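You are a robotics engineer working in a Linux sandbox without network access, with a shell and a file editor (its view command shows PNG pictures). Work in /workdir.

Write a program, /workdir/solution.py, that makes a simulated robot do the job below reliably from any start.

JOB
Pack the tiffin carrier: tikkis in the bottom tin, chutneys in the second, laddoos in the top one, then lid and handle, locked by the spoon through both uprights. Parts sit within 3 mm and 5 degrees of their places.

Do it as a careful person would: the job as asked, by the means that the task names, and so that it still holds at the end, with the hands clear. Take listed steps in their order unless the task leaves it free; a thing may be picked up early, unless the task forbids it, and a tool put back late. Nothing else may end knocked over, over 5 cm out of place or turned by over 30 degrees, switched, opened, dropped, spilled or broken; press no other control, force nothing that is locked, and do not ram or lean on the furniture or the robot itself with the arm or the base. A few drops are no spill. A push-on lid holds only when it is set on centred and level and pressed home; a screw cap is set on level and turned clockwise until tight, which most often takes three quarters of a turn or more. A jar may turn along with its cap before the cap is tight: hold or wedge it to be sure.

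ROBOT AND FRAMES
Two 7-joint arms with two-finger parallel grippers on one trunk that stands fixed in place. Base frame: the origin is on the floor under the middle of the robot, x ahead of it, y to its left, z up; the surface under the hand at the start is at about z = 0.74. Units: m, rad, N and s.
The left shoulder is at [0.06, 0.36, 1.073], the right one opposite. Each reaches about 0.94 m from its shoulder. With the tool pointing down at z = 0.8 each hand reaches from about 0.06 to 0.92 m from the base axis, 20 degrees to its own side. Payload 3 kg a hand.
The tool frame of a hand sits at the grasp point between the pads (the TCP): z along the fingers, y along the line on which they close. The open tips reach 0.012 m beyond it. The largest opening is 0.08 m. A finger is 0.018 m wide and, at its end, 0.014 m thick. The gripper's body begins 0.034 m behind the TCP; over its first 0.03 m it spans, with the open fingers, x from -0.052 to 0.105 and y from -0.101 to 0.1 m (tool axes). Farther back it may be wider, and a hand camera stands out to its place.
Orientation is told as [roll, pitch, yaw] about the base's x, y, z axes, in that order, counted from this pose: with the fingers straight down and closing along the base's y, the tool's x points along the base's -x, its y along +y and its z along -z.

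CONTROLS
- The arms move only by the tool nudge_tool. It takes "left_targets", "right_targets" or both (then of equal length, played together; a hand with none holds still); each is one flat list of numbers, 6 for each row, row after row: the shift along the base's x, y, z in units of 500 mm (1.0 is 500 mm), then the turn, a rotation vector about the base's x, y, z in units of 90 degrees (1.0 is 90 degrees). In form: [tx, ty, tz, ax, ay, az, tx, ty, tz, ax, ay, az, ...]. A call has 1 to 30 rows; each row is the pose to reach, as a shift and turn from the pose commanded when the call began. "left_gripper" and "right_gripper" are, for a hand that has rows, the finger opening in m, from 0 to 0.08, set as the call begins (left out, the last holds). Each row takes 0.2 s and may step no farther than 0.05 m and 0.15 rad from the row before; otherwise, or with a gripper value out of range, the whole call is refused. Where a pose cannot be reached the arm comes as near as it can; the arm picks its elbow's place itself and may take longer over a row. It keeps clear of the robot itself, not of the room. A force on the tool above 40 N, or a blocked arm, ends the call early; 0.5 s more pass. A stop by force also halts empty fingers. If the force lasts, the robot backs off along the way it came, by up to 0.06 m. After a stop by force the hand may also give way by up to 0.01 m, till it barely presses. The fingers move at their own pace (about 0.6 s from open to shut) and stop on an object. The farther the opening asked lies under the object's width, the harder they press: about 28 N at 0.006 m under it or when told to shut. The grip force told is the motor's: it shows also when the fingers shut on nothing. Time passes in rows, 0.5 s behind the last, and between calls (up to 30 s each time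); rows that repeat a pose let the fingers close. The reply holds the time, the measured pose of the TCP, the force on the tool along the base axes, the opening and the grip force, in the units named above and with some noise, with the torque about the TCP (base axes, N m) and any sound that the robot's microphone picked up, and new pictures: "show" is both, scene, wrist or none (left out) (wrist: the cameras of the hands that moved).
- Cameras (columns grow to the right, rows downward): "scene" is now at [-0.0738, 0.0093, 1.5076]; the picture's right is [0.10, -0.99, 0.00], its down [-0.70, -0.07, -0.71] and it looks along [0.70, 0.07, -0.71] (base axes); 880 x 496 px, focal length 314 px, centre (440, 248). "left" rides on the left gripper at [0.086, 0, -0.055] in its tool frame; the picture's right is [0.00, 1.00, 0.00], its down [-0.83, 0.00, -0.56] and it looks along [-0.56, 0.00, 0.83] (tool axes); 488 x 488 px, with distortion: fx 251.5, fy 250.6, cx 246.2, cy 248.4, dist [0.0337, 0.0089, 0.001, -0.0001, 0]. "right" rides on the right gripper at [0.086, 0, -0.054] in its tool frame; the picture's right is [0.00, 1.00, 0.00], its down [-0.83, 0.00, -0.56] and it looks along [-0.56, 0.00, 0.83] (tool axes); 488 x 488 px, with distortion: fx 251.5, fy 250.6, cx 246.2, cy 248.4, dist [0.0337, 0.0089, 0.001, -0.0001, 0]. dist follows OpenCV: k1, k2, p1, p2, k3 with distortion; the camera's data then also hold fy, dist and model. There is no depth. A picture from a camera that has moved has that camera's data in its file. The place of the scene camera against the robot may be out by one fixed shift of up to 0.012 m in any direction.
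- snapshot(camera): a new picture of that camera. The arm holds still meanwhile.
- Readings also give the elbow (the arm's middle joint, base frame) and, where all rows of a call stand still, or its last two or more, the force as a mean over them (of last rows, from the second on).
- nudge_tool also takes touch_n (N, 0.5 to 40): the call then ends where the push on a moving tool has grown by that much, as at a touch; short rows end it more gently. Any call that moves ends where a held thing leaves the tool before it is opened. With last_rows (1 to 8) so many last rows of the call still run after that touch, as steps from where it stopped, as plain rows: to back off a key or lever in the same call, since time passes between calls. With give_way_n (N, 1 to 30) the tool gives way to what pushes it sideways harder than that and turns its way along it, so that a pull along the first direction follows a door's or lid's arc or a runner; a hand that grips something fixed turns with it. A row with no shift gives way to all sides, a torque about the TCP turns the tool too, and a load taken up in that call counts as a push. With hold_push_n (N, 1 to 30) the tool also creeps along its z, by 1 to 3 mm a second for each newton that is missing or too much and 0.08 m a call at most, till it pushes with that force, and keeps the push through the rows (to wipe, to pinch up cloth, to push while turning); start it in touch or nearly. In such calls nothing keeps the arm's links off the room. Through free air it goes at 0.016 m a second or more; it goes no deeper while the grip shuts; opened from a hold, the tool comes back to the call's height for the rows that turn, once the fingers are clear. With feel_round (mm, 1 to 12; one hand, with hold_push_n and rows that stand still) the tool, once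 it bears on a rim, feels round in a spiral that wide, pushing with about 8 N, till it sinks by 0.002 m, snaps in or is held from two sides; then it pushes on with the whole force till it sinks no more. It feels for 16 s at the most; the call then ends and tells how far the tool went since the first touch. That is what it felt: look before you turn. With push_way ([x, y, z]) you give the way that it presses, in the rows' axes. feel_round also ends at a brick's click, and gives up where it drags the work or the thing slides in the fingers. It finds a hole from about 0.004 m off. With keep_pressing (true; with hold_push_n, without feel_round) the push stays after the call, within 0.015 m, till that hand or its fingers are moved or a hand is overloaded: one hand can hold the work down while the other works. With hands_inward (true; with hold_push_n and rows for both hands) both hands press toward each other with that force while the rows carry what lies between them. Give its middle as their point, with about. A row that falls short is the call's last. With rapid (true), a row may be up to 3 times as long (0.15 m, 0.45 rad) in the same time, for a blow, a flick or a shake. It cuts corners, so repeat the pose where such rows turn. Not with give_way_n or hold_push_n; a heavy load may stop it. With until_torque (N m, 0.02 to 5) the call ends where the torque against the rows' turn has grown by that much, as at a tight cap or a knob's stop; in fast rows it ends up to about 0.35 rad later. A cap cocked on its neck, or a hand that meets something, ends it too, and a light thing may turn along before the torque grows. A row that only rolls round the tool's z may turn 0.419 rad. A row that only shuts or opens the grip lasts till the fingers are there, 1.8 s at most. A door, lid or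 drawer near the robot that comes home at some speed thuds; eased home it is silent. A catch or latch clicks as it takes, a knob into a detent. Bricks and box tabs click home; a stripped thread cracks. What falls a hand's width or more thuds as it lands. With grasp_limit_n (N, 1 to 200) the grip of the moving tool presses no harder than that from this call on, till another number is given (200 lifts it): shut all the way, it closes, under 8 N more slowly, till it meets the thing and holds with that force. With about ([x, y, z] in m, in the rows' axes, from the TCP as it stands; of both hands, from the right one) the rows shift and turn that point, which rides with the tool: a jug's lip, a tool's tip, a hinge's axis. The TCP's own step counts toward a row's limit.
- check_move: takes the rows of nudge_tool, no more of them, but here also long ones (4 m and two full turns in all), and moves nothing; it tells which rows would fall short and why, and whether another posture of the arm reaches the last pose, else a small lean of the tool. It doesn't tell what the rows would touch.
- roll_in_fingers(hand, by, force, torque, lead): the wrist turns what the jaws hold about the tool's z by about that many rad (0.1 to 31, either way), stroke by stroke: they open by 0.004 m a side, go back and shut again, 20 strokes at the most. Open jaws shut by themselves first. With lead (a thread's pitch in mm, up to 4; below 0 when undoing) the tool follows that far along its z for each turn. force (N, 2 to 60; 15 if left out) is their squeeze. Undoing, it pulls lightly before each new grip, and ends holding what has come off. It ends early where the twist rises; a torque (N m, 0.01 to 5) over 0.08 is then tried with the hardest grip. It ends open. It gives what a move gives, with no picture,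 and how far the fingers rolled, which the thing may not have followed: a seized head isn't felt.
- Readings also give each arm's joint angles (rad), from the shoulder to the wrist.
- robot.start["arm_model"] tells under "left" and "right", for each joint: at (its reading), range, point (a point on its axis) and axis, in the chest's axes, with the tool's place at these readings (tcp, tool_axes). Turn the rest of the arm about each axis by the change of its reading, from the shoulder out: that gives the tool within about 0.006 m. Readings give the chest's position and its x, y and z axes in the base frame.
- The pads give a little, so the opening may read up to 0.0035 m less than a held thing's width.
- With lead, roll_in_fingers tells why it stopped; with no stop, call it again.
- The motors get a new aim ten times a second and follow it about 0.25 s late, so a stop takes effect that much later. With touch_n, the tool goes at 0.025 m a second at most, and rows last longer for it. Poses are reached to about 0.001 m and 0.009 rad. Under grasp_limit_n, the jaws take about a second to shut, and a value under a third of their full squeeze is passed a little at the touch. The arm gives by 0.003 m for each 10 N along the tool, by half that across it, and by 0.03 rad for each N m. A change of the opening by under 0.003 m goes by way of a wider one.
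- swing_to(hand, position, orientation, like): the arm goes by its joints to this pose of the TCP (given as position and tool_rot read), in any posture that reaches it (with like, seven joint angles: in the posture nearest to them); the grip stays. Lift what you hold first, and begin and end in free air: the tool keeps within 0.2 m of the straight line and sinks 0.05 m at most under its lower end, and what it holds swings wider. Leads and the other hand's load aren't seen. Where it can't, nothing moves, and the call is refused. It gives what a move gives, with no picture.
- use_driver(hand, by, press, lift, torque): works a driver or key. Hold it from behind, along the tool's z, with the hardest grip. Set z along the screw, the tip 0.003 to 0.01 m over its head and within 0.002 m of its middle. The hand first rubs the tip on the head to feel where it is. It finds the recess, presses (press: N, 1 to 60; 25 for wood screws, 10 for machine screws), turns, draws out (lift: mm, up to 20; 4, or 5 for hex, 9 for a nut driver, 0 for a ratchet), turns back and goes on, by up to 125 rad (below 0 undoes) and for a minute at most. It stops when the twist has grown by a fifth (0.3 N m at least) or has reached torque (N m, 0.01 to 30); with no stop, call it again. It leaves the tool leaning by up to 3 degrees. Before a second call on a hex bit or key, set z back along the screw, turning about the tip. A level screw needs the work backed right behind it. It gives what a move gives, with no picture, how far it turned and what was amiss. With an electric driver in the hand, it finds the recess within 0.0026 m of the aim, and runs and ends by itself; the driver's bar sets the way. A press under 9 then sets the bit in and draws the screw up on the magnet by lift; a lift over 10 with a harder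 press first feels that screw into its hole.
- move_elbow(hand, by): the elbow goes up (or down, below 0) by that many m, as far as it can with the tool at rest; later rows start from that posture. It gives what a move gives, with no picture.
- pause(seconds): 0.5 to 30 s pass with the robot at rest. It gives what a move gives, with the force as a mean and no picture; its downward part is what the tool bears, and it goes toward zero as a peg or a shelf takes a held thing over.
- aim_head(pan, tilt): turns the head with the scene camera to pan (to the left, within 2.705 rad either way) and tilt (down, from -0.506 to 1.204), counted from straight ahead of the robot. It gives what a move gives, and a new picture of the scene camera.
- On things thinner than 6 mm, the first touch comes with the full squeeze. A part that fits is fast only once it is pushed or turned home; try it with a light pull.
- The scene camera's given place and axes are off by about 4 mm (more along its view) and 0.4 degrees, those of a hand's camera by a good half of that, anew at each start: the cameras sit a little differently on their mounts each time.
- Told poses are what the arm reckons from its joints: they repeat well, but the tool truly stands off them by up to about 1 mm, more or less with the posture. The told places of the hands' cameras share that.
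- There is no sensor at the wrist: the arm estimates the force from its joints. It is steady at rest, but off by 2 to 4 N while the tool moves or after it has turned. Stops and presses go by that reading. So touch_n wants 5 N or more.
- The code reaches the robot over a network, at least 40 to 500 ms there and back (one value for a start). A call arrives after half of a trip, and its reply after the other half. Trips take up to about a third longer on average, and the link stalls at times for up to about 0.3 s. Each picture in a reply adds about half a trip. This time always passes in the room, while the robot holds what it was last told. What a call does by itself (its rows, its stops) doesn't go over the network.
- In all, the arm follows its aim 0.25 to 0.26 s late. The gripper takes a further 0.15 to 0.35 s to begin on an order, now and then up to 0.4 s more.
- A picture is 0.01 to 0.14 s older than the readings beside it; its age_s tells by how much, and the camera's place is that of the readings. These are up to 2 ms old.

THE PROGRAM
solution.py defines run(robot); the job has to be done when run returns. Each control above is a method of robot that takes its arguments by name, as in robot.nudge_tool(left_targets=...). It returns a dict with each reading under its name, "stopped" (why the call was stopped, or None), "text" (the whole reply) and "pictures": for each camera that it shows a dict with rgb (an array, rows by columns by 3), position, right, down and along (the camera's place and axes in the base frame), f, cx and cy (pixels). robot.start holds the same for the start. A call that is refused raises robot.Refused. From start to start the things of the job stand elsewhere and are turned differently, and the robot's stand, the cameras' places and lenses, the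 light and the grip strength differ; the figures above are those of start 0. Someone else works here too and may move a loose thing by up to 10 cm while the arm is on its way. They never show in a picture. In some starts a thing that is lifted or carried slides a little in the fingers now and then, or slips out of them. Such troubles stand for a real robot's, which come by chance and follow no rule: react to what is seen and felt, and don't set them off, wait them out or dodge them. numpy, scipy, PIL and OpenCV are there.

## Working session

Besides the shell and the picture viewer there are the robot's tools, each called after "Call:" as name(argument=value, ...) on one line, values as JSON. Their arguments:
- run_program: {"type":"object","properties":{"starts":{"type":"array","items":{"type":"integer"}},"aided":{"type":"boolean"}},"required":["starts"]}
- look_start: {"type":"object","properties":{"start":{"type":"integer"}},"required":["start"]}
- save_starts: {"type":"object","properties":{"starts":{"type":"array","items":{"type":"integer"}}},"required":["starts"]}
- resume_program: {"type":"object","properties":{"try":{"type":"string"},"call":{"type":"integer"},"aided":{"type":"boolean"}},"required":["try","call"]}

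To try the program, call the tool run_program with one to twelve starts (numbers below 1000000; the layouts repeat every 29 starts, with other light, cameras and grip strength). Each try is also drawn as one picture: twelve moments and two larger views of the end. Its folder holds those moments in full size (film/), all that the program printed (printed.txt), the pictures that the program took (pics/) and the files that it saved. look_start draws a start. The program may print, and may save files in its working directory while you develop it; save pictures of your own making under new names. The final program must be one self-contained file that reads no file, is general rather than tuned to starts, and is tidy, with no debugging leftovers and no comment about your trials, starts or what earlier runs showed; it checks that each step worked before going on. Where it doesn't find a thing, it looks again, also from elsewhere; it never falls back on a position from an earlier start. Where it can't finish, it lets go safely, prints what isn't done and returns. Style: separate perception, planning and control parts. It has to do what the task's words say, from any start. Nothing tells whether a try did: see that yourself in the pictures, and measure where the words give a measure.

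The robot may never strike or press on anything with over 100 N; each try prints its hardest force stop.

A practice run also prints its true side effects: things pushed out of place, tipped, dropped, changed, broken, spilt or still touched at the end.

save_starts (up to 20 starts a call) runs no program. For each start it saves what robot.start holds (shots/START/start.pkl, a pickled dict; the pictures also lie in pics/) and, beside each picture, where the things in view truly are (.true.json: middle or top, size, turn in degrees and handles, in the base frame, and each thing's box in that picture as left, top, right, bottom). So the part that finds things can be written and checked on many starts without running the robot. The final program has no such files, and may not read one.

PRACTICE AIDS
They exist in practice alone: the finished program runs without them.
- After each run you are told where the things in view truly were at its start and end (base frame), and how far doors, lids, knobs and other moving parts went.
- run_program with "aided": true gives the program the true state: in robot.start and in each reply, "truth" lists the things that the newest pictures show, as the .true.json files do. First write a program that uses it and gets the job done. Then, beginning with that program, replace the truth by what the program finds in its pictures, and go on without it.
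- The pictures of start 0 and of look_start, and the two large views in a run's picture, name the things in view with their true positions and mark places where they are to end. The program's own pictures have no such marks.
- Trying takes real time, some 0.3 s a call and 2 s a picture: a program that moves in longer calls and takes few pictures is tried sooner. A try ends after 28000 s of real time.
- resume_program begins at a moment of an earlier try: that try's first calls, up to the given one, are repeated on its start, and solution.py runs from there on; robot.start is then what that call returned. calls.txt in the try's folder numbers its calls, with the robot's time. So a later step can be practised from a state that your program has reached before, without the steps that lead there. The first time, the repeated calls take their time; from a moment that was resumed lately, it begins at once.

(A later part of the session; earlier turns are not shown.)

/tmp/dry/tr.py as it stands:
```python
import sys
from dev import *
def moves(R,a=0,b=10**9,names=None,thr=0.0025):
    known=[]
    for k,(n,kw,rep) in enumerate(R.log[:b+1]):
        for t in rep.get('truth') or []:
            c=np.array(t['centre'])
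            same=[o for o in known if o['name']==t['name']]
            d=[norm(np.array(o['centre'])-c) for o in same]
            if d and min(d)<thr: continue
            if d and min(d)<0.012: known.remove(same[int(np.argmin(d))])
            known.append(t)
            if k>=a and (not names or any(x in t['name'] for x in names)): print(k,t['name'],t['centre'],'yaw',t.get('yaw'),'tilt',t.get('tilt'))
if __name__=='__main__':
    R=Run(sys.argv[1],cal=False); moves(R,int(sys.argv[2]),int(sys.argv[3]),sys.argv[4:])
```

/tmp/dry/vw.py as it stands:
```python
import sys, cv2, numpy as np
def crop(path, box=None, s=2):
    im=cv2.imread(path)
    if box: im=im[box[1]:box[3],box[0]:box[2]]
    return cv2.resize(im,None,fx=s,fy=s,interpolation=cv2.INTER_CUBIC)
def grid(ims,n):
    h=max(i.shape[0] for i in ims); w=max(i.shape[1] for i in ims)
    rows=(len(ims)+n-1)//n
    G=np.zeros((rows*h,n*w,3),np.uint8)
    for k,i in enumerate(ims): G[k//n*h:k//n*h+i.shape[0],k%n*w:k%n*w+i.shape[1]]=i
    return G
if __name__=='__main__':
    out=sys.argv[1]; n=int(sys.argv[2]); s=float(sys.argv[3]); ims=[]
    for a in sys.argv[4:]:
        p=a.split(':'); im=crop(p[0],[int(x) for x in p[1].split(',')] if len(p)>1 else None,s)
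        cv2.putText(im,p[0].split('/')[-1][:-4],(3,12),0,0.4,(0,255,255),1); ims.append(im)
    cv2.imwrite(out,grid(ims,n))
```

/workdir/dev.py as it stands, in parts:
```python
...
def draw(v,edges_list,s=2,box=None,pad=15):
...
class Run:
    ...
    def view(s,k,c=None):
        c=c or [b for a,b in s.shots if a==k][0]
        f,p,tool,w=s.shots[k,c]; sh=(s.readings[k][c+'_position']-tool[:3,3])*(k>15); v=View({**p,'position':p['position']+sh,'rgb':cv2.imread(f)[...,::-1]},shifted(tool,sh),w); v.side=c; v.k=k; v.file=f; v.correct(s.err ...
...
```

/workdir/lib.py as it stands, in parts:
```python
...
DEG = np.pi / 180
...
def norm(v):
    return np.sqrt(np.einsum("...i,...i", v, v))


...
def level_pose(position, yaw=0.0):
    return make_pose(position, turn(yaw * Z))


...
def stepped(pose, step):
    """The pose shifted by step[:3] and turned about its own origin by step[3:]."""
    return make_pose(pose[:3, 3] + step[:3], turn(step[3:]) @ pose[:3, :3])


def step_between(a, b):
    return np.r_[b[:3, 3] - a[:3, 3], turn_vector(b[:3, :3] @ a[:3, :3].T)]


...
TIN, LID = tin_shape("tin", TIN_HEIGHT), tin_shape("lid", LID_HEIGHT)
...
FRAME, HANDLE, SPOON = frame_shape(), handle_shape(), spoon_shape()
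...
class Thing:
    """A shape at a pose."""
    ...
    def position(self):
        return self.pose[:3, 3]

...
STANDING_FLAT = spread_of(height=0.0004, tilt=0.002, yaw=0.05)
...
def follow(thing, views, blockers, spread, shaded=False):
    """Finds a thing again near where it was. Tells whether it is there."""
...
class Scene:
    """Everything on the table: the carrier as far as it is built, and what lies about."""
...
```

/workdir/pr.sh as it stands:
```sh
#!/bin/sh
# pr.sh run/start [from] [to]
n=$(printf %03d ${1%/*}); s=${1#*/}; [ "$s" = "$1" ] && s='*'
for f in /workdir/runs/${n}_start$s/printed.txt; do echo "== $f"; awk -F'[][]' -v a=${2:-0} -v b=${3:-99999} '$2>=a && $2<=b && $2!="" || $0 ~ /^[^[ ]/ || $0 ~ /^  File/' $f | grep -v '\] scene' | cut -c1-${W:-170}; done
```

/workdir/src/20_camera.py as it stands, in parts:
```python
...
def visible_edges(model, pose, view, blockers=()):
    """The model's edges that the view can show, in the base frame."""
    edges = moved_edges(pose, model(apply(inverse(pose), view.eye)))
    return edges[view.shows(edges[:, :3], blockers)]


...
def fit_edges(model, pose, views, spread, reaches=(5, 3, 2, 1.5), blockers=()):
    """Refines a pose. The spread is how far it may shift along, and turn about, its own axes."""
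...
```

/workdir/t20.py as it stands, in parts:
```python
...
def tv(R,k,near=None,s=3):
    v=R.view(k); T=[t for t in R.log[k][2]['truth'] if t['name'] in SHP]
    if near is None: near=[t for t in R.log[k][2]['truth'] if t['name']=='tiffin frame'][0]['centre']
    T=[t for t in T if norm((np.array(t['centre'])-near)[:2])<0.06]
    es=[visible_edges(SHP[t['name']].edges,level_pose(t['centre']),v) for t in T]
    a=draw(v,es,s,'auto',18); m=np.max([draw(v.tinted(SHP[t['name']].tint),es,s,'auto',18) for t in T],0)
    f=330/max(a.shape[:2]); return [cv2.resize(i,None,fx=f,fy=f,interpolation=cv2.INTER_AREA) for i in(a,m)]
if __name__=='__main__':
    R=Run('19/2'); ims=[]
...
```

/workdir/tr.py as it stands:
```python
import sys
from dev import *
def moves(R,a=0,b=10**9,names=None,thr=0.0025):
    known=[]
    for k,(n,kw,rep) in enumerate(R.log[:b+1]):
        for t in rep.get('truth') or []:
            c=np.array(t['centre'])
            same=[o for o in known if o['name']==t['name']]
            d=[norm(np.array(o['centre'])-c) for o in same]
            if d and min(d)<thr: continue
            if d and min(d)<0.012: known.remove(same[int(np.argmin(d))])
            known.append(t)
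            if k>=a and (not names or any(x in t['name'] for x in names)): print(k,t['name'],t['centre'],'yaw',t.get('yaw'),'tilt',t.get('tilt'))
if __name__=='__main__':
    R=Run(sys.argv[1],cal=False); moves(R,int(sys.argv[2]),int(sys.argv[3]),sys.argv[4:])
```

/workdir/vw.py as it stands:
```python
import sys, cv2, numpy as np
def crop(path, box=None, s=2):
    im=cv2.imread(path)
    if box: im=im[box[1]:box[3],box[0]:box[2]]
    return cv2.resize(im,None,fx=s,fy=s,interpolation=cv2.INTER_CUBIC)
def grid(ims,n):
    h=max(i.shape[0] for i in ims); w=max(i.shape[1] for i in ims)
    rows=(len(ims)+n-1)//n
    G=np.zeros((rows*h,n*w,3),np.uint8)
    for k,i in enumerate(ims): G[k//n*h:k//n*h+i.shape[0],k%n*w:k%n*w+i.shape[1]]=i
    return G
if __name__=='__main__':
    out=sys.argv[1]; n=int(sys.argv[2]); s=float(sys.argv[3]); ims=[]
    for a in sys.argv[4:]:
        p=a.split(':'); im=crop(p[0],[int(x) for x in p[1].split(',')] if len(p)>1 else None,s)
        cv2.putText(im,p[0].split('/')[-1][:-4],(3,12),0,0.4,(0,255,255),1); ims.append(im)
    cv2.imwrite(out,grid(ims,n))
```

View /workdir/runs/020_start10/film.png

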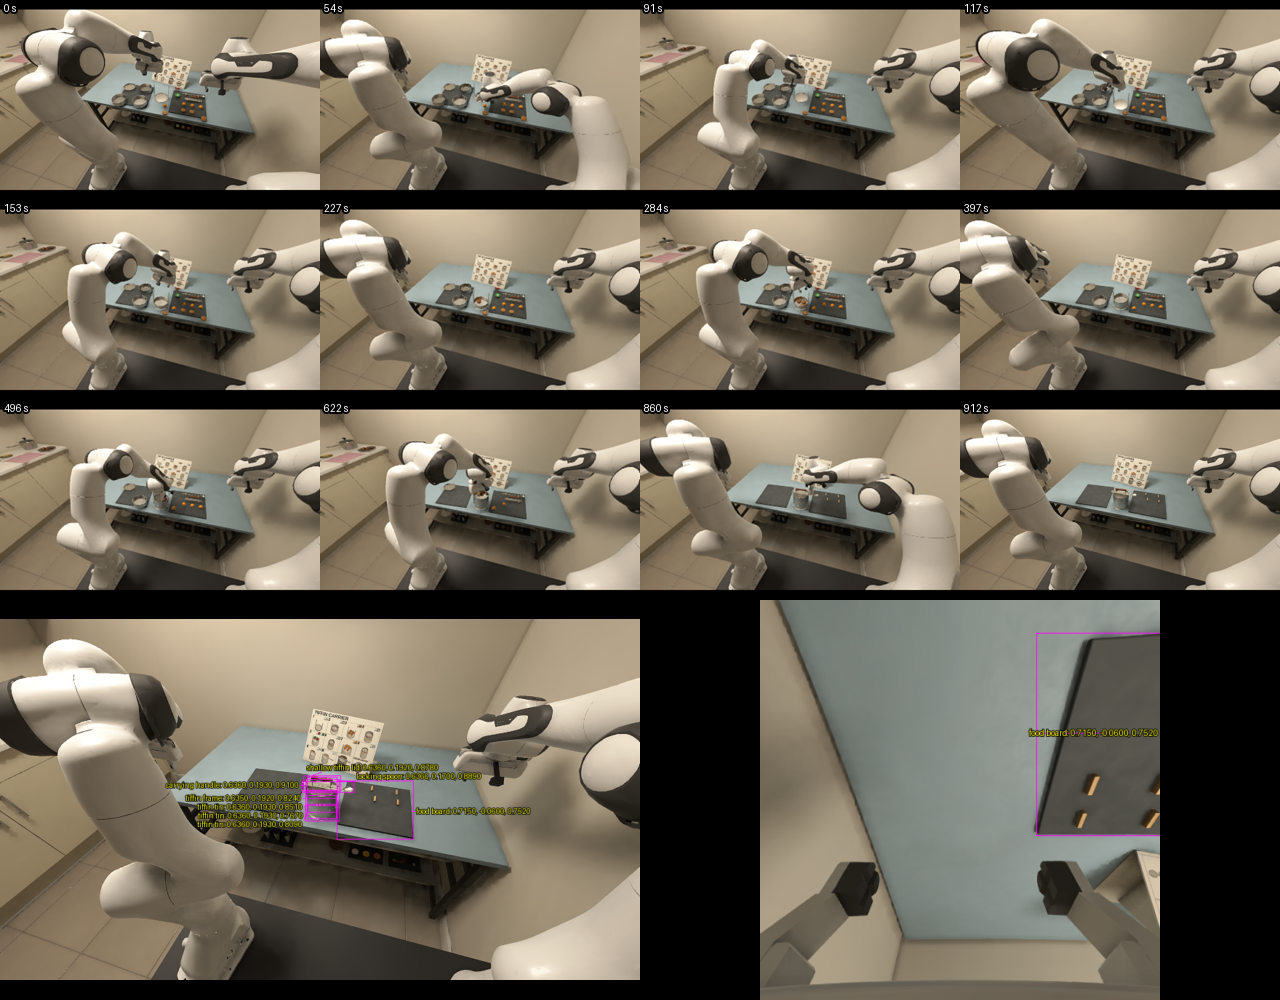

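```bash
cd /workdir && W=150 ./pr.sh 20/13 283 322;  W=150 ./pr.sh 20/13 383 503; python3 tr.py 20/13 283 503 | cut -c1-200
```

```text
== /workdir/runs/020_start13/printed.txt
[283] follow tin [ 0.   0.3 -0.2  0.7 -1.4 -0.1] 0.72 228
[283] follow laddoo [-0.3 -0.5 -0.   0.  -0.   0. ] 0.96 26
[290] follow frame [-0.6  0.1 -0.   1.8 -1.9  3.3] 0.47 580
[290] follow tin [ 0.1 -0.4  0.2  2.1 -1.8 -0.3] 0.74 870
[290] follow laddoo [-0.   0.1  0.   0.   0.  10.6] 0.85 65
[290] follow laddoo [ 0.  -0.   0.   0.   0.  11.2] 0.73 68
[290] follow laddoo [ 0.  -0.1 -0.  -0.   0.  35.7] 0.73 75
[290] follow laddoo [ -0.1   0.1  -0.   -0.   -0.  -21.3] 0.66 75
[290] packed [('laddoo', [22.9, -23.5, 16.5], 0), ('laddoo', [-23.6, -23.1, 16.5], 0), ('laddoo', [22.9, 23.0, 16.5], 0), ('laddoo', [-23.1, 22.9, 16.
[292] take tin right cost 1.7 lean 10 raised 0.0 drop 0.0
[294] follow tin [  0.9  -0.4  -0.1  -1.1 -14.   -0.2] 0.73 217
[297] width 0.003 43.6
[297] slide tin [ -3.9   1.1 -87.6]
[306] follow frame [  3.6  -1.   -0.3   2.2   0.  -39.2] 0.54 573
[306] follow tin [-4.4  1.6 -1.1  4.2  8.   0.2] 0.73 888
[308] take tin left cost 1.3 lean 0 raised 0.0 drop 0.0
[310] follow tin [-0.3 -0.6 -0.8  4.4 -7.6  0. ] 0.61 251
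[313] width 0.003 43.8
[313] slide tin [  3.8  -0.5 -86.5]
[322] follow frame [-0.5  0.9  0.2  1.8 -1.6 -5.2] 0.51 549
[322] follow tin [ 0.2 -1.3  1.2 -5.5 10.9  1.5] 0.72 896
[322] take lid left cost 1.3 lean 20 raised 0.0 drop 0.0
== /workdir/runs/020_start13/printed.txt
[383] follow spoon [-0.4  0.7 -1.4 -0.7  0.1 -0.8] 0.72 445
[383] take spoon right cost 0.3 lean 0 raised 0.0 drop 0.0
[385] follow spoon [ -0.2  -2.6   1.  -28.2  -2.4   5.8] 0.94 228
[388] width 0.007 43.9
[395] follow frame [-0.9 -0.5 -1.1  0.1 -0.  16.4] 0.6 244
[395] in hand spoon [ -0.1   0.    4.4  -0.3 -43.8  -2. ] 0.55 395
[395] tip [-87.7   0.4   4.2] [ 0.3 -0.2 -0.8]
[397] follow frame [ 0.  -0.2 -0.4  0.   0.   0. ] 0.58 127
[397] in hand spoon [-0.5 -0.  -0.2 -0.   0.  -0. ] 0.58 193
[397] tip [-75.   -0.2   0.8] [ 0.6 -0.1  0.1]
[400] follow frame [ 0. -0.  0. -0.  0.  0.] 0.6 127
[400] in hand spoon [-0.6 -0.   0.  -0.   1.2 -0. ] 0.64 191
[400] tip [-65.7  -0.4   0.4] [-0.8 -0.8  0.1]
[402] follow frame [0.  0.1 0.6 0.  0.  0. ] 0.58 127
[402] in hand spoon [ -0.5  -0.   -0.5  -0.1 -15.4  -0. ] 0.45 200
[402] tip [67.5 -0.2  3. ] [ 0.5 -0.7 -0.2]
[405] follow frame [ 0.  0.  0. -0.  0.  0.] 0.58 127
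[405] in hand spoon [ 0.4 -0.  -0.1 -0.1 -5.3  0. ] 0.52 199
[405] tip [73.2  0.1  1.4] [-0.1  1.4  0.8]
[415] follow frame [-0.  -0.2  0.1 -0.3 -1.6  0.3] 0.54 525
[415] on stack spoon [-14.    0.4   0.6   0.3 -11.9  14.6] 0.69 601
[415] seated? spoon [-14.    0.4   0.6] 0.7
[424] follow frame [-0.1  0.1  0.  -0.9 -1.4  0.7] 0.53 528
[424] on stack spoon [ 1.5  0.3 -0.1  0.4  2.9  7.3] 0.69 606
[434] follow frame [-0.5  1.1  0.1  1.3 -1.3 -8.8] 0.44 503
[434] on stack spoon [-1.5  1.   1.1  1.3 -8.6 20.7] 0.66 521
[445] follow frame [ 0.5 -1.3 -0.  -0.7 -1.8  7.7] 0.54 507
[445] on stack spoon [ 3.8 -0.  -0.2 -0.4  3.5 -0.3] 0.67 605
[456] follow frame [-0.4  0.9 -0.1  1.1 -1.  -1.9] 0.45 505
[456] on stack spoon [-3.7  0.7  0.9  1.5 -9.2 14.5] 0.66 518
[467] follow frame [ 0.4 -0.9 -0.1 -0.5 -1.8  4. ] 0.51 511
[467] on stack spoon [ 5.5 -0.1 -0.6  0.3  4.4 -6.2] 0.67 605
[467] Trouble: the spoon does not come to its place
[484] frames [(np.float64(0.23), [0.666, 0.0]), (np.float64(0.25), [0.666, 0.0])]
[484] on stack spoon [  3.9  -1.8  -3.1   0.7   4.8 -22.3] 0.73 469
[491] follow frame [ 0.8 -0.1 -0.  -0.7 -3.5 -8. ] 0.55 553
[491] on stack spoon [ 5.4  0.4 -0.5  0.3  2.3 -2.8] 0.68 606
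[491] seated? spoon [ 5.4  0.4 -0.5] 0.1
[501] follow frame [ -0.2   1.    0.2   0.2  -2.9 -14.8] 0.48 554
[501] on stack spoon [-0.6  1.7  1.   1.5 -5.1 20.2] 0.63 520
[503] The carrier is packed and locked.
298 laddoo [0.686, 0.025, 0.847] yaw -100.0 tilt 0
298 laddoo [0.641, -0.024, 0.847] yaw -37.0 tilt 0
298 laddoo [0.639, 0.023, 0.847] yaw 171.0 tilt 0
299 tiffin tin [0.664, 0.001, 0.809] yaw 161.0 tilt 0
299 tiffin tin [0.663, 0.001, 0.851] yaw -101.0 tilt 0
299 laddoo [0.687, -0.022, 0.846] yaw 36.0 tilt 0
299 mint chutney [0.663, 0.031, 0.804] yaw 32.0 tilt 0
299 tamarind chutney [0.663, -0.029, 0.804] yaw -121.0 tilt 0
314 tiffin tin [0.666, 0.0, 0.851] yaw -101.0 tilt 0
314 laddoo [0.688, 0.023, 0.846] yaw -101.0 tilt 0
314 laddoo [0.69, -0.023, 0.846] yaw 35.0 tilt 0
315 laddoo [0.642, 0.022, 0.846] yaw 170.0 tilt 0
327 shallow tiffin lid [0.883, 0.394, 0.76] yaw -155.0 tilt 10
328 shallow tiffin lid [0.883, 0.394, 0.788] yaw -155.0 tilt 11
330 shallow tiffin lid [0.74, 0.081, 0.936] yaw -155.0 tilt 1
332 shallow tiffin lid [0.667, -0.001, 0.934] yaw -155.0 tilt 0
333 shallow tiffin lid [0.667, 0.0, 0.889] yaw -155.0 tilt 0
336 shallow tiffin lid [0.666, 0.0, 0.878] yaw -155.0 tilt 0
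351 carrying handle [0.748, -0.314, 0.817] yaw -87.0 tilt 0
353 carrying handle [0.634, 0.001, 0.942] yaw -90.0 tilt 0
356 carrying handle [0.698, 0.0, 0.943] yaw -91.0 tilt 0
358 carrying handle [0.668, -0.001, 0.938] yaw -91.0 tilt 1
359 laddoo [0.644, -0.024, 0.846] yaw -38.0 tilt 0
359 mint chutney [0.666, 0.03, 0.804] yaw 32.0 tilt 0
359 carrying handle [0.667, 0.0, 0.912] yaw -91.0 tilt 2
```

```bash
cd /workdir && W=150 ./pr.sh 20/2 257 295;  W=150 ./pr.sh 20/2 450 553; python3 tr.py 20/2 450 553 | cut -c1-200; W=150 ./pr.sh 20/11 351 416;  python3 tr.py 20/11 351 416 | cut -c1-200
```

```text
== /workdir/runs/020_start2/printed.txt
[257] take tamarind chutney right cost 7.8 lean 16 raised 0.0 drop 7.2
[259] follow tamarind chutney [ 1.4  0.9  0.  -0.   0.  -0. ] 0.84 52
[262] width 0.0497 8.1
[264] in hand tamarind chutney [ 0.  -0.1 -0.2  0.   0.   0. ] 0.41 38
[266] in hand tamarind chutney [ 0.  -0.1  0.1  0.   0.   0. ] 0.44 39
[266] follow tin [ 0.4  0.7 -0.4  0.3 -0.8 -0.1] 0.68 217
[271] follow tin [ 0.4  0.   0.   0.3 -0.7  0. ] 0.74 305
[271] follow tamarind chutney [-2.9 -2.9  0.  -0.  -0.  -0. ] 0.24 43
[271] Trouble: the tamarind chutney is not where it was
[287] frames [(np.float64(0.37), [0.651, 0.145]), (np.float64(0.35), [0.651, 0.145])]
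[287] on stack tin [  -1.3   -0.9    1.1 -249.5   60.3    2.5] 0.16 1642
[295] follow frame [ 0.6 -0.1 -0.  -1.1 -1.3 -7.9] 0.64 718
[295] follow tin [ 0.3  0.1 -0.1  0.4 -1.9 -0.4] 0.76 909
[295] follow tamarind chutney [ 2.5 -0.3  0.   0.  -0.  -4.6] 0.89 114
[295] follow mint chutney [ 2.4  1.3  0.  -0.  -0.  -8.5] 0.86 115
[295] packed [('tamarind chutney', [-29.7, -0.8, 16.0], 0), ('mint chutney', [30.9, 0.3, 16.0], 0)]
[295] take tin left cost 0.1 lean 0 raised 0.0 drop 0.0
== /workdir/runs/020_start2/printed.txt
[450] follow spoon [ 0.1  0.1 -1.4 -2.7  0.3 -1.3] 0.71 446
[450] take spoon right cost 0.5 lean 0 raised 0.0 drop 0.0
[452] follow spoon [ -0.2  -2.5   1.  -21.2   0.3   5.9] 0.95 228
[455] width 0.0071 39.6
[462] follow frame [ 1.1 -0.4 -0.2  0.1 -0.  15.6] 0.57 245
[462] in hand spoon [  0.6  -0.4   3.2  -0.7 -34.2  -2.4] 0.52 398
[462] tip [-90.4   2.7   1.7] [0.4 0.2 1.6]
[464] follow frame [ 0.  -0.1 -0.5  0.   0.   0. ] 0.61 127
[464] in hand spoon [-0.4 -0.   0.1 -0.1  2.4  0. ] 0.64 193
[464] tip [-75.    0.    0.8] [-3.1 -0.1 -1.5]
[467] follow frame [-0.   0.   0.1  0.   0.   0. ] 0.63 127
[467] in hand spoon [-0.6 -0.  -0.1 -0.1  0.2  0. ] 0.61 192
[467] tip [-66.3   0.4   0.5] [0.8 0.4 0.5]
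[469] follow frame [ 0.  -0.   0.4  0.   0.   0. ] 0.54 128
[469] in hand spoon [ -0.5  -0.   -0.1  -0.1 -13.1  -0. ] 0.48 199
[469] tip [66.4  1.4  2.2] [-0.6  0.3  0.5]
[472] follow frame [-0.   0.1  0.1 -0.   0.   0. ] 0.48 128
[472] in hand spoon [-0.  -0.  -0.2 -0.1 -6.7  0. ] 0.57 198
[472] tip [73.5  1.2  1.3] [1.6 0.6 1.4]
[484] follow frame [ 0.5  0.1  0.  -1.2 -0.4  2.4] 0.55 503
[484] on stack spoon [-14.5  -0.7   0.4  -1.1 -16.6  17. ] 0.6 583
[484] seated? spoon [-14.5  -0.7   0.4] 1.0
[494] follow frame [ -0.4  -0.4   0.   -2.7  -0.  -10.4] 0.47 516
[494] on stack spoon [ 1.8  5.5 -0.3 -0.5  3.6 82.1] 0.55 473
[505] follow frame [ 1.2 -0.1  0.  -1.2 -2.1 16.8] 0.54 530
[505] on stack spoon [-1.3  0.5 -1.2  0.6 12.2  5.8] 0.63 454
[517] follow frame [ -0.7   0.3   0.1  -2.6   0.8 -11.7] 0.5 513
[517] on stack spoon [ 2.5  6.5 -0.3 -1.6  4.6 78.8] 0.5 487
[517] Trouble: the spoon is not in the uprights
[534] frames [(np.float64(0.25), [0.651, 0.145]), (np.float64(0.25), [0.651, 0.145])]
[534] on stack spoon [ 1.3  0.7 -1.4  0.8 14.5 -5.3] 0.56 997
[542] follow frame [  0.3  -0.    0.   -1.3  -2.  -10.9] 0.57 551
[542] on stack spoon [ 1.8  0.8 -1.  -2.  11.4 10.6] 0.61 455
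[542] seated? spoon [ 1.8  0.8 -1. ] 0.7
[551] follow frame [ 0.  -0.   0.1  0.1 -1.5  3.6] 0.59 547
[551] on stack spoon [ 0.7  0.8 -1.1  0.7 12.3  6.6] 0.63 459
[553] The carrier is packed and locked.
== /workdir/runs/020_start11/printed.txt
[351] take handle right cost 0.1 lean 0 raised 0.0 drop 0.0
[353] follow handle [-0.8  0.5  0.8  4.2  0.3 -1.4] 0.75 313
[356] width 0.016 39.4
[358] in hand handle [-1.4 -0.1  0.8 -1.8 19.9  1.1] 0.63 194
[361] in hand handle [ 0.1  0.   0.4  1.7 -5.8  1.5] 0.63 194
[363] in hand handle [-0.   0.   0.1  2.7 -0.6  1.3] 0.68 193
[363] follow frame [ 0.   0.9  0.6 -0.  -0.  -0. ] 0.39 125
[363] Trouble: the uprights are not where they were
[384] frames [(np.float64(0.28), [0.592, 0.093]), (np.float64(0.3), [0.592, 0.094])]
[384] on stack handle [  -0.6    1.5   17.3   98.7 -227.3   19.3] 0.1 1019
[392] follow frame [ 0.3  0.2 -0.1 -0.6 -2.1 -7.8] 0.58 604
[392] follow lid [-0.1 -0.2  0.1  1.5  0.9  0.4] 0.71 925
[394] take handle right cost 0.5 lean 15 raised 0.0 drop 0.0
[396] follow handle [-0.8  0.9  1.  -8.3 -6.7 -3.6] 0.75 312
[399] width 0.016 38.8
[401] in hand handle [-0.7  0.   1.5 -1.1 13.3  0.6] 0.61 165
[404] in hand handle [ 0.1  0.   0.2  3.1 -4.6  1. ] 0.6 167
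[406] in hand handle [-0.  -0.   0.   0.6 -1.1  0.2] 0.69 167
[406] follow frame [-0.3  0.6  0.6 -0.  -0.   0. ] 0.44 142
[416] follow frame [-0.9 -0.3  0.4 -2.   0.  -8.1] 0.53 532
[416] follow handle [  0.2  -0.2  -0.7   1.4 -25.9   5.6] 0.61 944
[416] seated? handle [ 0.3 -1.4  0. ] 1.1
[416] take spoon right cost 0.7 lean 8 raised 0.0 drop 0.0
357 carrying handle [0.75, -0.255, 0.817] yaw -90.0 tilt 0
359 carrying handle [0.56, 0.094, 0.943] yaw -91.0 tilt 1
362 carrying handle [0.625, 0.093, 0.944] yaw -90.0 tilt 1
407 carrying handle [0.592, 0.094, 0.939] yaw -90.0 tilt 1
408 carrying handle [0.592, 0.093, 0.911] yaw -90.0 tilt 1
```

```bash
cd /workdir && cat t20.py | head -20; cat > t30.py <<'EOF'
"""frame fits at all inspections vs truth"""
from dev import *
import sys,re
lib.print=lambda *a:0
KIND={'tiffin tin':(TIN,.024),'shallow tiffin lid':(LID,.009),'carrying handle':(HANDLE,.023)}
def true_scene(R,k):
    T=[]
    for kk in range(k,-1,-1):
        T=R.log[kk][2].get('truth') or []
        if any(t['name']=='tiffin frame' for t in T): break
    f=[t for t in T if t['name']=='tiffin frame'][0]; S=Scene(); yaw=f['yaw']%180
    S.frame=Thing(FRAME,level_pose((*f['centre'][:2],.74),yaw*DEG))
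    near=[t for t in T if norm(np.subtract(t['centre'],f['centre'])[:2])<0.008 and t['name'] in KIND]
    S.stack=sorted([Thing(KIND[t['name']][0],level_pose(t['centre']-KIND[t['name']][1]*Z,t['yaw']*DEG)) for t in near],key=lambda t:t.position[2])
    return S
def inspections(r):
    R=Run(r)
    for k,n in re.findall(r'\[(\d+)\] follow frame .* (\d+)\n',open(R.dir+'/printed.txt').read()):
        k=int(k); sh=[s for s in R.shots if s[0]<=k][-3:]
        if int(n)<400 or len({s[1] for s in sh})>1 or k-sh[0][0]>9: continue
        V=[R.view(*s) for s in sh]
        yield k,V,true_scene(R,k)
if __name__=='__main__':
  for r in sys.argv[1:]:
    for k,V,S in inspections(r):
        B=S.stack; P=S.frame.pose; out=[]
        rng=np.random.default_rng(0)
        for i in range(7):
            d=np.r_[rng.uniform(-4,4,2)*1e-3,0,0,0,rng.uniform(-.04,.04)]*(i>0)
            f=Thing(FRAME,stepped(P,d)); follow(f,V,B,STANDING_FLAT); s=fit_edges(FRAME.edges,f.pose,V,STANDING_FLAT,(1.5,),B).support
            e=step_between(P,f.pose)*1e3; out.append(f"{e[0]:.0f},{e[1]:.0f},{e[5]:.0f} {s:.2f}".replace(' 0.',' .'))
        print(r,k,V[0].side[0],len(B),' | '.join(out),flush=True)
EOF
(python3 t30.py 20/13 20/2 > f1.txt & python3 t30.py 20/10 20/11 > f2.txt; wait; cat f1.txt f2.txt)
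```

```text
from dev import *
import sys
SHP={'fried tikki':TIKKI,'laddoo':LADDOO,'mint chutney':MINT,'tamarind chutney':TAMARIND}
def tv(R,k,near=None,s=3):
    v=R.view(k); T=[t for t in R.log[k][2]['truth'] if t['name'] in SHP]
    if near is None: near=[t for t in R.log[k][2]['truth'] if t['name']=='tiffin frame'][0]['centre']
    T=[t for t in T if norm((np.array(t['centre'])-near)[:2])<0.06]
    es=[visible_edges(SHP[t['name']].edges,level_pose(t['centre']),v) for t in T]
    a=draw(v,es,s,'auto',18); m=np.max([draw(v.tinted(SHP[t['name']].tint),es,s,'auto',18) for t in T],0)
    f=330/max(a.shape[:2]); return [cv2.resize(i,None,fx=f,fy=f,interpolation=cv2.INTER_AREA) for i in(a,m)]
if __name__=='__main__':
    R=Run('19/2'); ims=[]
    for e in (183,276):
        for k in [k for k,c in R.shots if k<=e][-3:]: ims+=tv(R,k)
    v=R.view(68); ims+=[cv2.resize(i.rgb[...,::-1],(330,330)) for i in(v,v.tinted('orange'))]
    ims+=tv(R,68,R.readings[68]['right_position'])
    cv2.imwrite('v/a.png',grid(ims,4))
20/13 34 r 0 1,-0,8 .68 | 1,-0,8 .68 | 1,-0,8 .68 | 1,-0,7 .68 | 1,-0,8 .68 | 1,-0,8 .68 | 0,-0,-10 .63
20/13 44 l 0 -1,-0,10 .63 | -2,1,23 .55 | -1,-0,12 .63 | 0,1,-8 .62 | -1,1,3 .58 | -1,-0,12 .63 | -1,-0,6 .71
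20/13 57 l 1 0,1,-4 .59 | 0,-1,15 .50 | 0,1,-4 .59 | 0,1,-4 .59 | 0,-1,15 .55 | 0,1,-4 .60 | 0,1,-5 .59
20/13 139 r 1 1,-0,2 .57 | 1,-0,4 .56 | 1,0,1 .57 | 1,-0,1 .57 | 1,-0,2 .57 | 1,-0,2 .57 | 1,-0,2 .57
20/13 163 l 2 0,1,-5 .56 | -0,-1,18 .52 | 0,1,-5 .56 | 0,1,-5 .56 | -0,-1,18 .51 | 0,1,-4 .56 | -2,1,-31 .44
20/13 199 r 2 0,-0,8 .56 | 0,-0,9 .56 | 0,-0,8 .56 | -0,-0,-0 .57 | 0,-0,9 .56 | 0,-0,8 .56 | -0,-0,-0 .56
20/13 223 l 3 1,1,-21 .59 | -3,1,48 .53 | 1,1,-22 .59 | 1,1,-23 .58 | 0,-2,0 .49 | 0,1,-14 .58 | 1,1,-19 .58
20/13 290 l 3 1,1,-12 .54 | -1,-0,4 .50 | 1,1,-18 .53 | 1,1,-22 .54 | -0,-1,17 .46 | 0,1,-6 .52 | 1,1,-21 .53
20/13 306 r 3 1,0,4 .54 | 0,0,6 .54 | 1,0,4 .53 | -2,-1,-29 .53 | 0,-0,6 .54 | 1,0,4 .54 | -2,-1,-30 .53
20/13 322 l 3 -0,1,-5 .56 | -2,-0,12 .50 | 1,1,-15 .57 | 1,1,-16 .57 | 1,-2,18 .50 | -1,1,8 .51 | 1,1,-16 .57
20/13 344 l 4 -2,0,12 .46 | -4,1,51 .50 | 0,1,-11 .55 | 0,1,-14 .54 | -1,-1,9 .47 | -2,0,12 .46 | 0,1,-17 .53
20/13 367 r 5 0,0,-13 .59 | 0,0,-13 .59 | 1,0,-13 .59 | 1,0,-13 .59 | 0,0,-13 .59 | 1,0,-13 .59 | -2,-0,-39 .53
20/13 415 r 5 1,-0,-12 .52 | 4,-0,37 .46 | 1,-0,-12 .52 | 1,-0,-12 .52 | 1,-0,-12 .52 | 1,-0,-12 .52 | -2,-1,-40 .52
20/13 424 r 5 0,0,-13 .52 | 0,0,-12 .53 | 0,0,-13 .52 | 0,0,-12 .53 | 0,0,-13 .52 | 0,0,-13 .52 | -2,-0,-41 .52
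20/13 434 l 5 -1,0,-10 .42 | -3,1,32 .43 | 0,1,-25 .46 | 1,1,-27 .46 | 0,-1,7 .41 | 0,-0,3 .41 | -2,-1,-38 .36
20/13 445 r 5 0,-0,-12 .54 | 0,-0,-11 .54 | 0,-0,-12 .54 | -2,-1,-41 .55 | 0,-0,-12 .54 | 0,-0,-12 .54 | -2,-1,-41 .55
20/13 456 l 5 0,1,-14 .47 | -3,1,33 .45 | 1,1,-20 .47 | 1,1,-39 .45 | 3,-4,18 .25 | 0,1,-14 .47 | -2,0,-47 .42
20/13 467 r 5 0,-0,-11 .51 | 4,0,40 .43 | 0,-0,-10 .51 | -2,-1,-42 .53 | 0,-0,-10 .51 | 0,-0,-11 .51 | -2,-1,-42 .53
20/13 491 r 5 1,0,-11 .56 | 1,0,-11 .55 | 1,0,-11 .55 | 1,0,-12 .55 | 1,0,-11 .56 | 1,0,-11 .56 | -2,-0,-38 .53
20/13 501 l 5 0,0,-14 .43 | -3,1,32 .47 | 1,1,-28 .47 | 1,1,-30 .47 | 0,-1,7 .44 | -0,-1,-8 .43 | -2,1,-53 .45
20/2 37 l 0 0,-1,19 .71 | 0,-1,19 .72 | 0,-1,19 .72 | 0,-1,18 .72 | 0,-1,19 .72 | 0,-1,19 .72 | 0,-1,18 .72
20/2 76 r 0 -0,-0,-10 .58 | -1,0,3 .57 | -0,-0,-10 .58 | 0,-0,-17 .57 | -0,-0,-3 .57 | -0,-0,-10 .58 | -0,-0,-10 .58
20/2 86 l 0 0,-1,-7 .69 | -0,-1,9 .59 | 0,-1,-4 .70 | 2,1,-25 .60 | -0,-1,2 .65 | 0,-1,-4 .70 | 0,-1,-5 .70
20/2 99 l 1 1,-0,-1 .59 | -2,-0,35 .43 | 1,-0,-1 .59 | 1,-0,-1 .59 | 1,-0,-1 .59 | 1,-0,-1 .59 | 1,-0,-1 .59
20/2 202 r 1 -1,-1,-10 .53 | -1,-1,-2 .52 | -1,-1,-9 .53 | -0,-1,-15 .51 | 1,-1,16 .47 | -1,-1,-5 .52 | -1,-1,-10 .53
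20/2 226 l 2 1,-1,-1 .62 | -2,-1,28 .52 | 1,-1,-1 .62 | 3,-1,-28 .49 | 1,-1,-0 .62 | 1,-1,-1 .62 | 1,-1,-1 .62
20/2 295 l 2 1,-1,-1 .64 | 0,-1,5 .63 | 1,-1,-1 .64 | 1,2,-21 .45 | 1,-1,-1 .64 | 1,-1,-1 .64 | 1,-1,-1 .64
20/2 319 l 3 1,-1,-2 .57 | -1,-1,30 .48 | 1,-1,-2 .57 | 4,-1,-40 .44 | 1,-1,-2 .57 | 1,-1,-2 .57 | 1,-1,-4 .57
20/2 388 l 3 1,-1,-1 .65 | -1,-1,28 .54 | 1,-1,-1 .64 | 1,-1,-1 .64 | 1,-1,-1 .65 | 1,-1,-1 .65 | 1,-1,-1 .65
20/2 410 l 4 1,-1,-2 .61 | 1,-1,-1 .61 | 1,-1,-2 .61 | 1,-1,-2 .61 | 1,-1,-2 .61 | 1,-1,-2 .61 | 1,-1,-2 .61
20/2 434 r 5 -0,-1,-10 .50 | 0,-1,-8 .50 | 0,-1,-9 .50 | 2,-1,-52 .42 | 0,-1,-8 .50 | -0,-1,-10 .50 | -0,-1,-12 .51
20/2 484 r 5 -0,-1,-11 .52 | -0,-1,-11 .51 | -0,-1,-11 .52 | 2,-1,-49 .46 | -0,-1,-11 .52 | -0,-1,-11 .52 | -1,-1,-4 .53
20/2 494 r 5 -1,-1,-11 .46 | 1,-1,11 .46 | -1,-1,-9 .46 | 1,-1,-58 .41 | 1,-1,11 .46 | -1,-1,-10 .46 | -1,-1,-20 .46
20/2 505 l 5 0,-1,-2 .53 | -2,-0,38 .45 | 0,-1,-2 .53 | 0,-1,-2 .53 | 0,-1,-2 .53 | 0,-1,-2 .53 | -2,-1,-43 .48
20/2 517 r 5 -0,-1,-12 .48 | -1,-1,-7 .48 | -0,-1,-12 .47 | 2,-1,-54 .40 | -0,-1,-11 .48 | -0,-1,-12 .47 | -1,-1,-14 .47
20/2 542 l 5 0,-1,-4 .55 | -3,-0,39 .47 | 0,-1,-3 .55 | 0,-1,-4 .55 | 0,-1,-3 .55 | 0,-1,-3 .55 | -2,-1,-40 .49
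20/2 551 l 5 0,-1,0 .58 | -3,-0,39 .49 | 0,-1,0 .59 | 0,-1,-1 .58 | 0,-1,0 .58 | 0,-1,0 .59 | -2,-1,-39 .50
20/10 53 l 0 1,0,-1 .75 | 1,0,-1 .75 | 1,0,-1 .75 | 1,0,-1 .75 | 1,0,-1 .75 | 1,0,-1 .75 | 1,0,-1 .75
20/10 62 l 0 1,1,-6 .72 | 0,1,8 .63 | 1,1,-6 .72 | 2,3,-15 .70 | 1,1,7 .67 | 1,1,-6 .72 | 1,0,-6 .69
20/10 75 l 1 2,0,-2 .66 | 2,0,2 .66 | 2,0,-2 .66 | 2,0,-2 .66 | 2,0,-2 .66 | 2,0,-2 .66 | 2,0,-2 .65
20/10 174 l 1 2,1,-3 .65 | 2,0,-2 .65 | 2,0,-3 .65 | 2,1,-3 .66 | 2,0,-3 .65 | 2,1,-3 .65 | 2,1,-3 .65
20/10 198 l 2 2,0,-1 .65 | 2,0,8 .63 | 2,0,-1 .65 | 2,0,-1 .64 | 2,0,-1 .65 | 2,0,-1 .65 | 2,0,-1 .65
20/10 248 l 2 2,0,-2 .68 | 2,0,-2 .68 | 2,0,-2 .67 | 2,0,-2 .67 | 2,0,-2 .68 | 2,0,-2 .67 | 1,0,-10 .65
20/10 270 l 3 2,0,-4 .64 | 2,0,1 .64 | 2,0,-4 .64 | 2,0,-19 .58 | 2,0,-4 .64 | 2,0,-4 .64 | 2,0,-20 .58
20/10 340 l 3 2,0,-1 .69 | 2,0,-1 .69 | 2,0,-1 .69 | 1,0,-2 .69 | 2,0,-1 .69 | 2,0,-1 .69 | 2,0,-1 .69
20/10 362 l 4 2,0,-2 .73 | 2,0,-2 .73 | 2,0,-2 .73 | 2,0,-2 .73 | 2,0,-2 .73 | 2,0,-2 .73 | 2,0,-2 .73
20/10 386 r 5 -0,0,-8 .56 | -0,0,-8 .55 | -0,0,-8 .56 | -0,0,-8 .56 | -0,0,-8 .56 | -0,0,-9 .56 | -0,0,-9 .56
20/10 436 r 5 -0,0,-11 .51 | -0,0,-8 .51 | -0,0,-11 .51 | 3,1,-44 .44 | -0,0,-9 .51 | -1,0,-12 .50 | -1,0,-16 .51
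20/10 446 r 5 -1,0,-18 .49 | -1,0,-18 .48 | -0,0,-12 .48 | 3,3,-40 .34 | -1,0,-18 .49 | -1,0,-17 .49 | -1,0,-19 .49
20/11 34 l 0 0,-0,-5 .84 | 0,-0,-5 .84 | 0,-0,-5 .84 | 0,-0,-6 .84 | 0,-0,-5 .84 | 0,-0,-5 .84 | 0,-0,-5 .84
20/11 50 l 0 1,-0,-7 .70 | 1,-0,1 .67 | 1,-0,-8 .70 | 1,-0,-8 .70 | 1,-0,-5 .71 | 1,-0,-7 .70 | 1,-0,-8 .70
20/11 59 l 0 1,-0,-6 .71 | 0,0,8 .60 | 1,-0,-8 .71 | 3,2,-35 .60 | 1,-0,-6 .71 | 1,-0,-6 .70 | 0,-0,-6 .67
20/11 72 l 1 2,-0,-5 .62 | 1,-0,7 .53 | 2,-0,-5 .62 | 2,-0,-5 .62 | 2,-0,-5 .62 | 2,-0,-5 .62 | 2,-0,-5 .61
20/11 140 r 1 1,-1,8 .56 | 1,-1,13 .56 | 1,-1,8 .56 | -0,-1,-20 .54 | 1,-1,10 .57 | 1,-1,8 .56 | -0,-1,-20 .54
20/11 164 l 2 2,-0,-5 .63 | 1,-0,5 .60 | 2,-0,-5 .63 | 2,-0,-5 .63 | 2,-0,-5 .63 | 2,-0,-5 .63 | 2,-0,-5 .63
20/11 215 l 2 1,-0,-7 .64 | 1,-0,-7 .64 | 1,-0,-7 .64 | 1,-0,-7 .64 | 1,-0,-7 .64 | 1,-0,-7 .64 | 1,-0,-7 .64
20/11 237 r 2 0,-1,-11 .50 | 1,-1,13 .56 | 1,-1,-4 .48 | -1,-1,-27 .51 | 1,-1,13 .56 | 0,-1,-10 .50 | -1,-1,-25 .52
20/11 261 l 3 2,-0,-2 .68 | 2,-0,-2 .68 | 2,-0,-2 .68 | 2,-0,-5 .68 | 2,-0,-2 .68 | 2,-0,-2 .68 | 2,-0,-3 .68
20/11 328 l 3 2,-0,-5 .56 | 2,-0,-3 .57 | 2,-0,-5 .56 | 2,0,-6 .56 | 2,-0,-5 .56 | 2,-0,-5 .56 | 2,-0,-5 .55
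20/11 350 l 4 2,-0,-5 .62 | 2,-0,-1 .63 | 2,-0,-5 .63 | 2,-0,-5 .62 | 2,-0,-5 .62 | 2,-0,-5 .62 | 2,-0,-6 .62
20/11 392 l 4 2,-0,-4 .59 | 2,-0,-4 .59 | 2,-0,-4 .59 | 2,-0,-5 .59 | 2,-0,-4 .59 | 2,-0,-4 .59 | 2,-0,-5 .59
20/11 416 r 5 1,-0,-13 .53 | -0,-0,17 .46 | 1,-0,-12 .53 | 1,-0,-12 .53 | 1,-0,-12 .53 | 1,-0,-12 .53 | 0,-0,-15 .54
20/11 465 r 5 1,-1,-7 .48 | -0,-1,34 .46 | 1,-1,7 .51 | 2,2,1 .41 | 1,-1,7 .51 | 1,-1,-2 .49 | -1,-1,-29 .47
20/11 474 r 5 1,-1,-1 .48 | -1,-1,38 .46 | 1,-1,-2 .48 | 4,-1,-58 .42 | 1,-1,-0 .48 | 1,-1,-1 .48 | -1,-1,-24 .48
```

```bash
cd /workdir && cat > t31.py <<'EOF'
from t30 import *
ims=[]
for r,kk in [('20/13',445),('20/13',290)]:
    for k,V,S in inspections(r):
        if k!=kk: continue
        f=Thing(FRAME,S.frame.pose); follow(f,V,S.stack,STANDING_FLAT)
        for v in V:
            a=draw(v,[visible_edges(FRAME.edges,f.pose,v,S.stack)],3,'auto',12); s=600/max(a.shape[:2]); ims.append(cv2.resize(a,None,fx=s,fy=s,interpolation=cv2.INTER_AREA))
cv2.imwrite('v/a.png',grid(ims,3))
EOF
python3 t31.py
```

```text
(no output)
```

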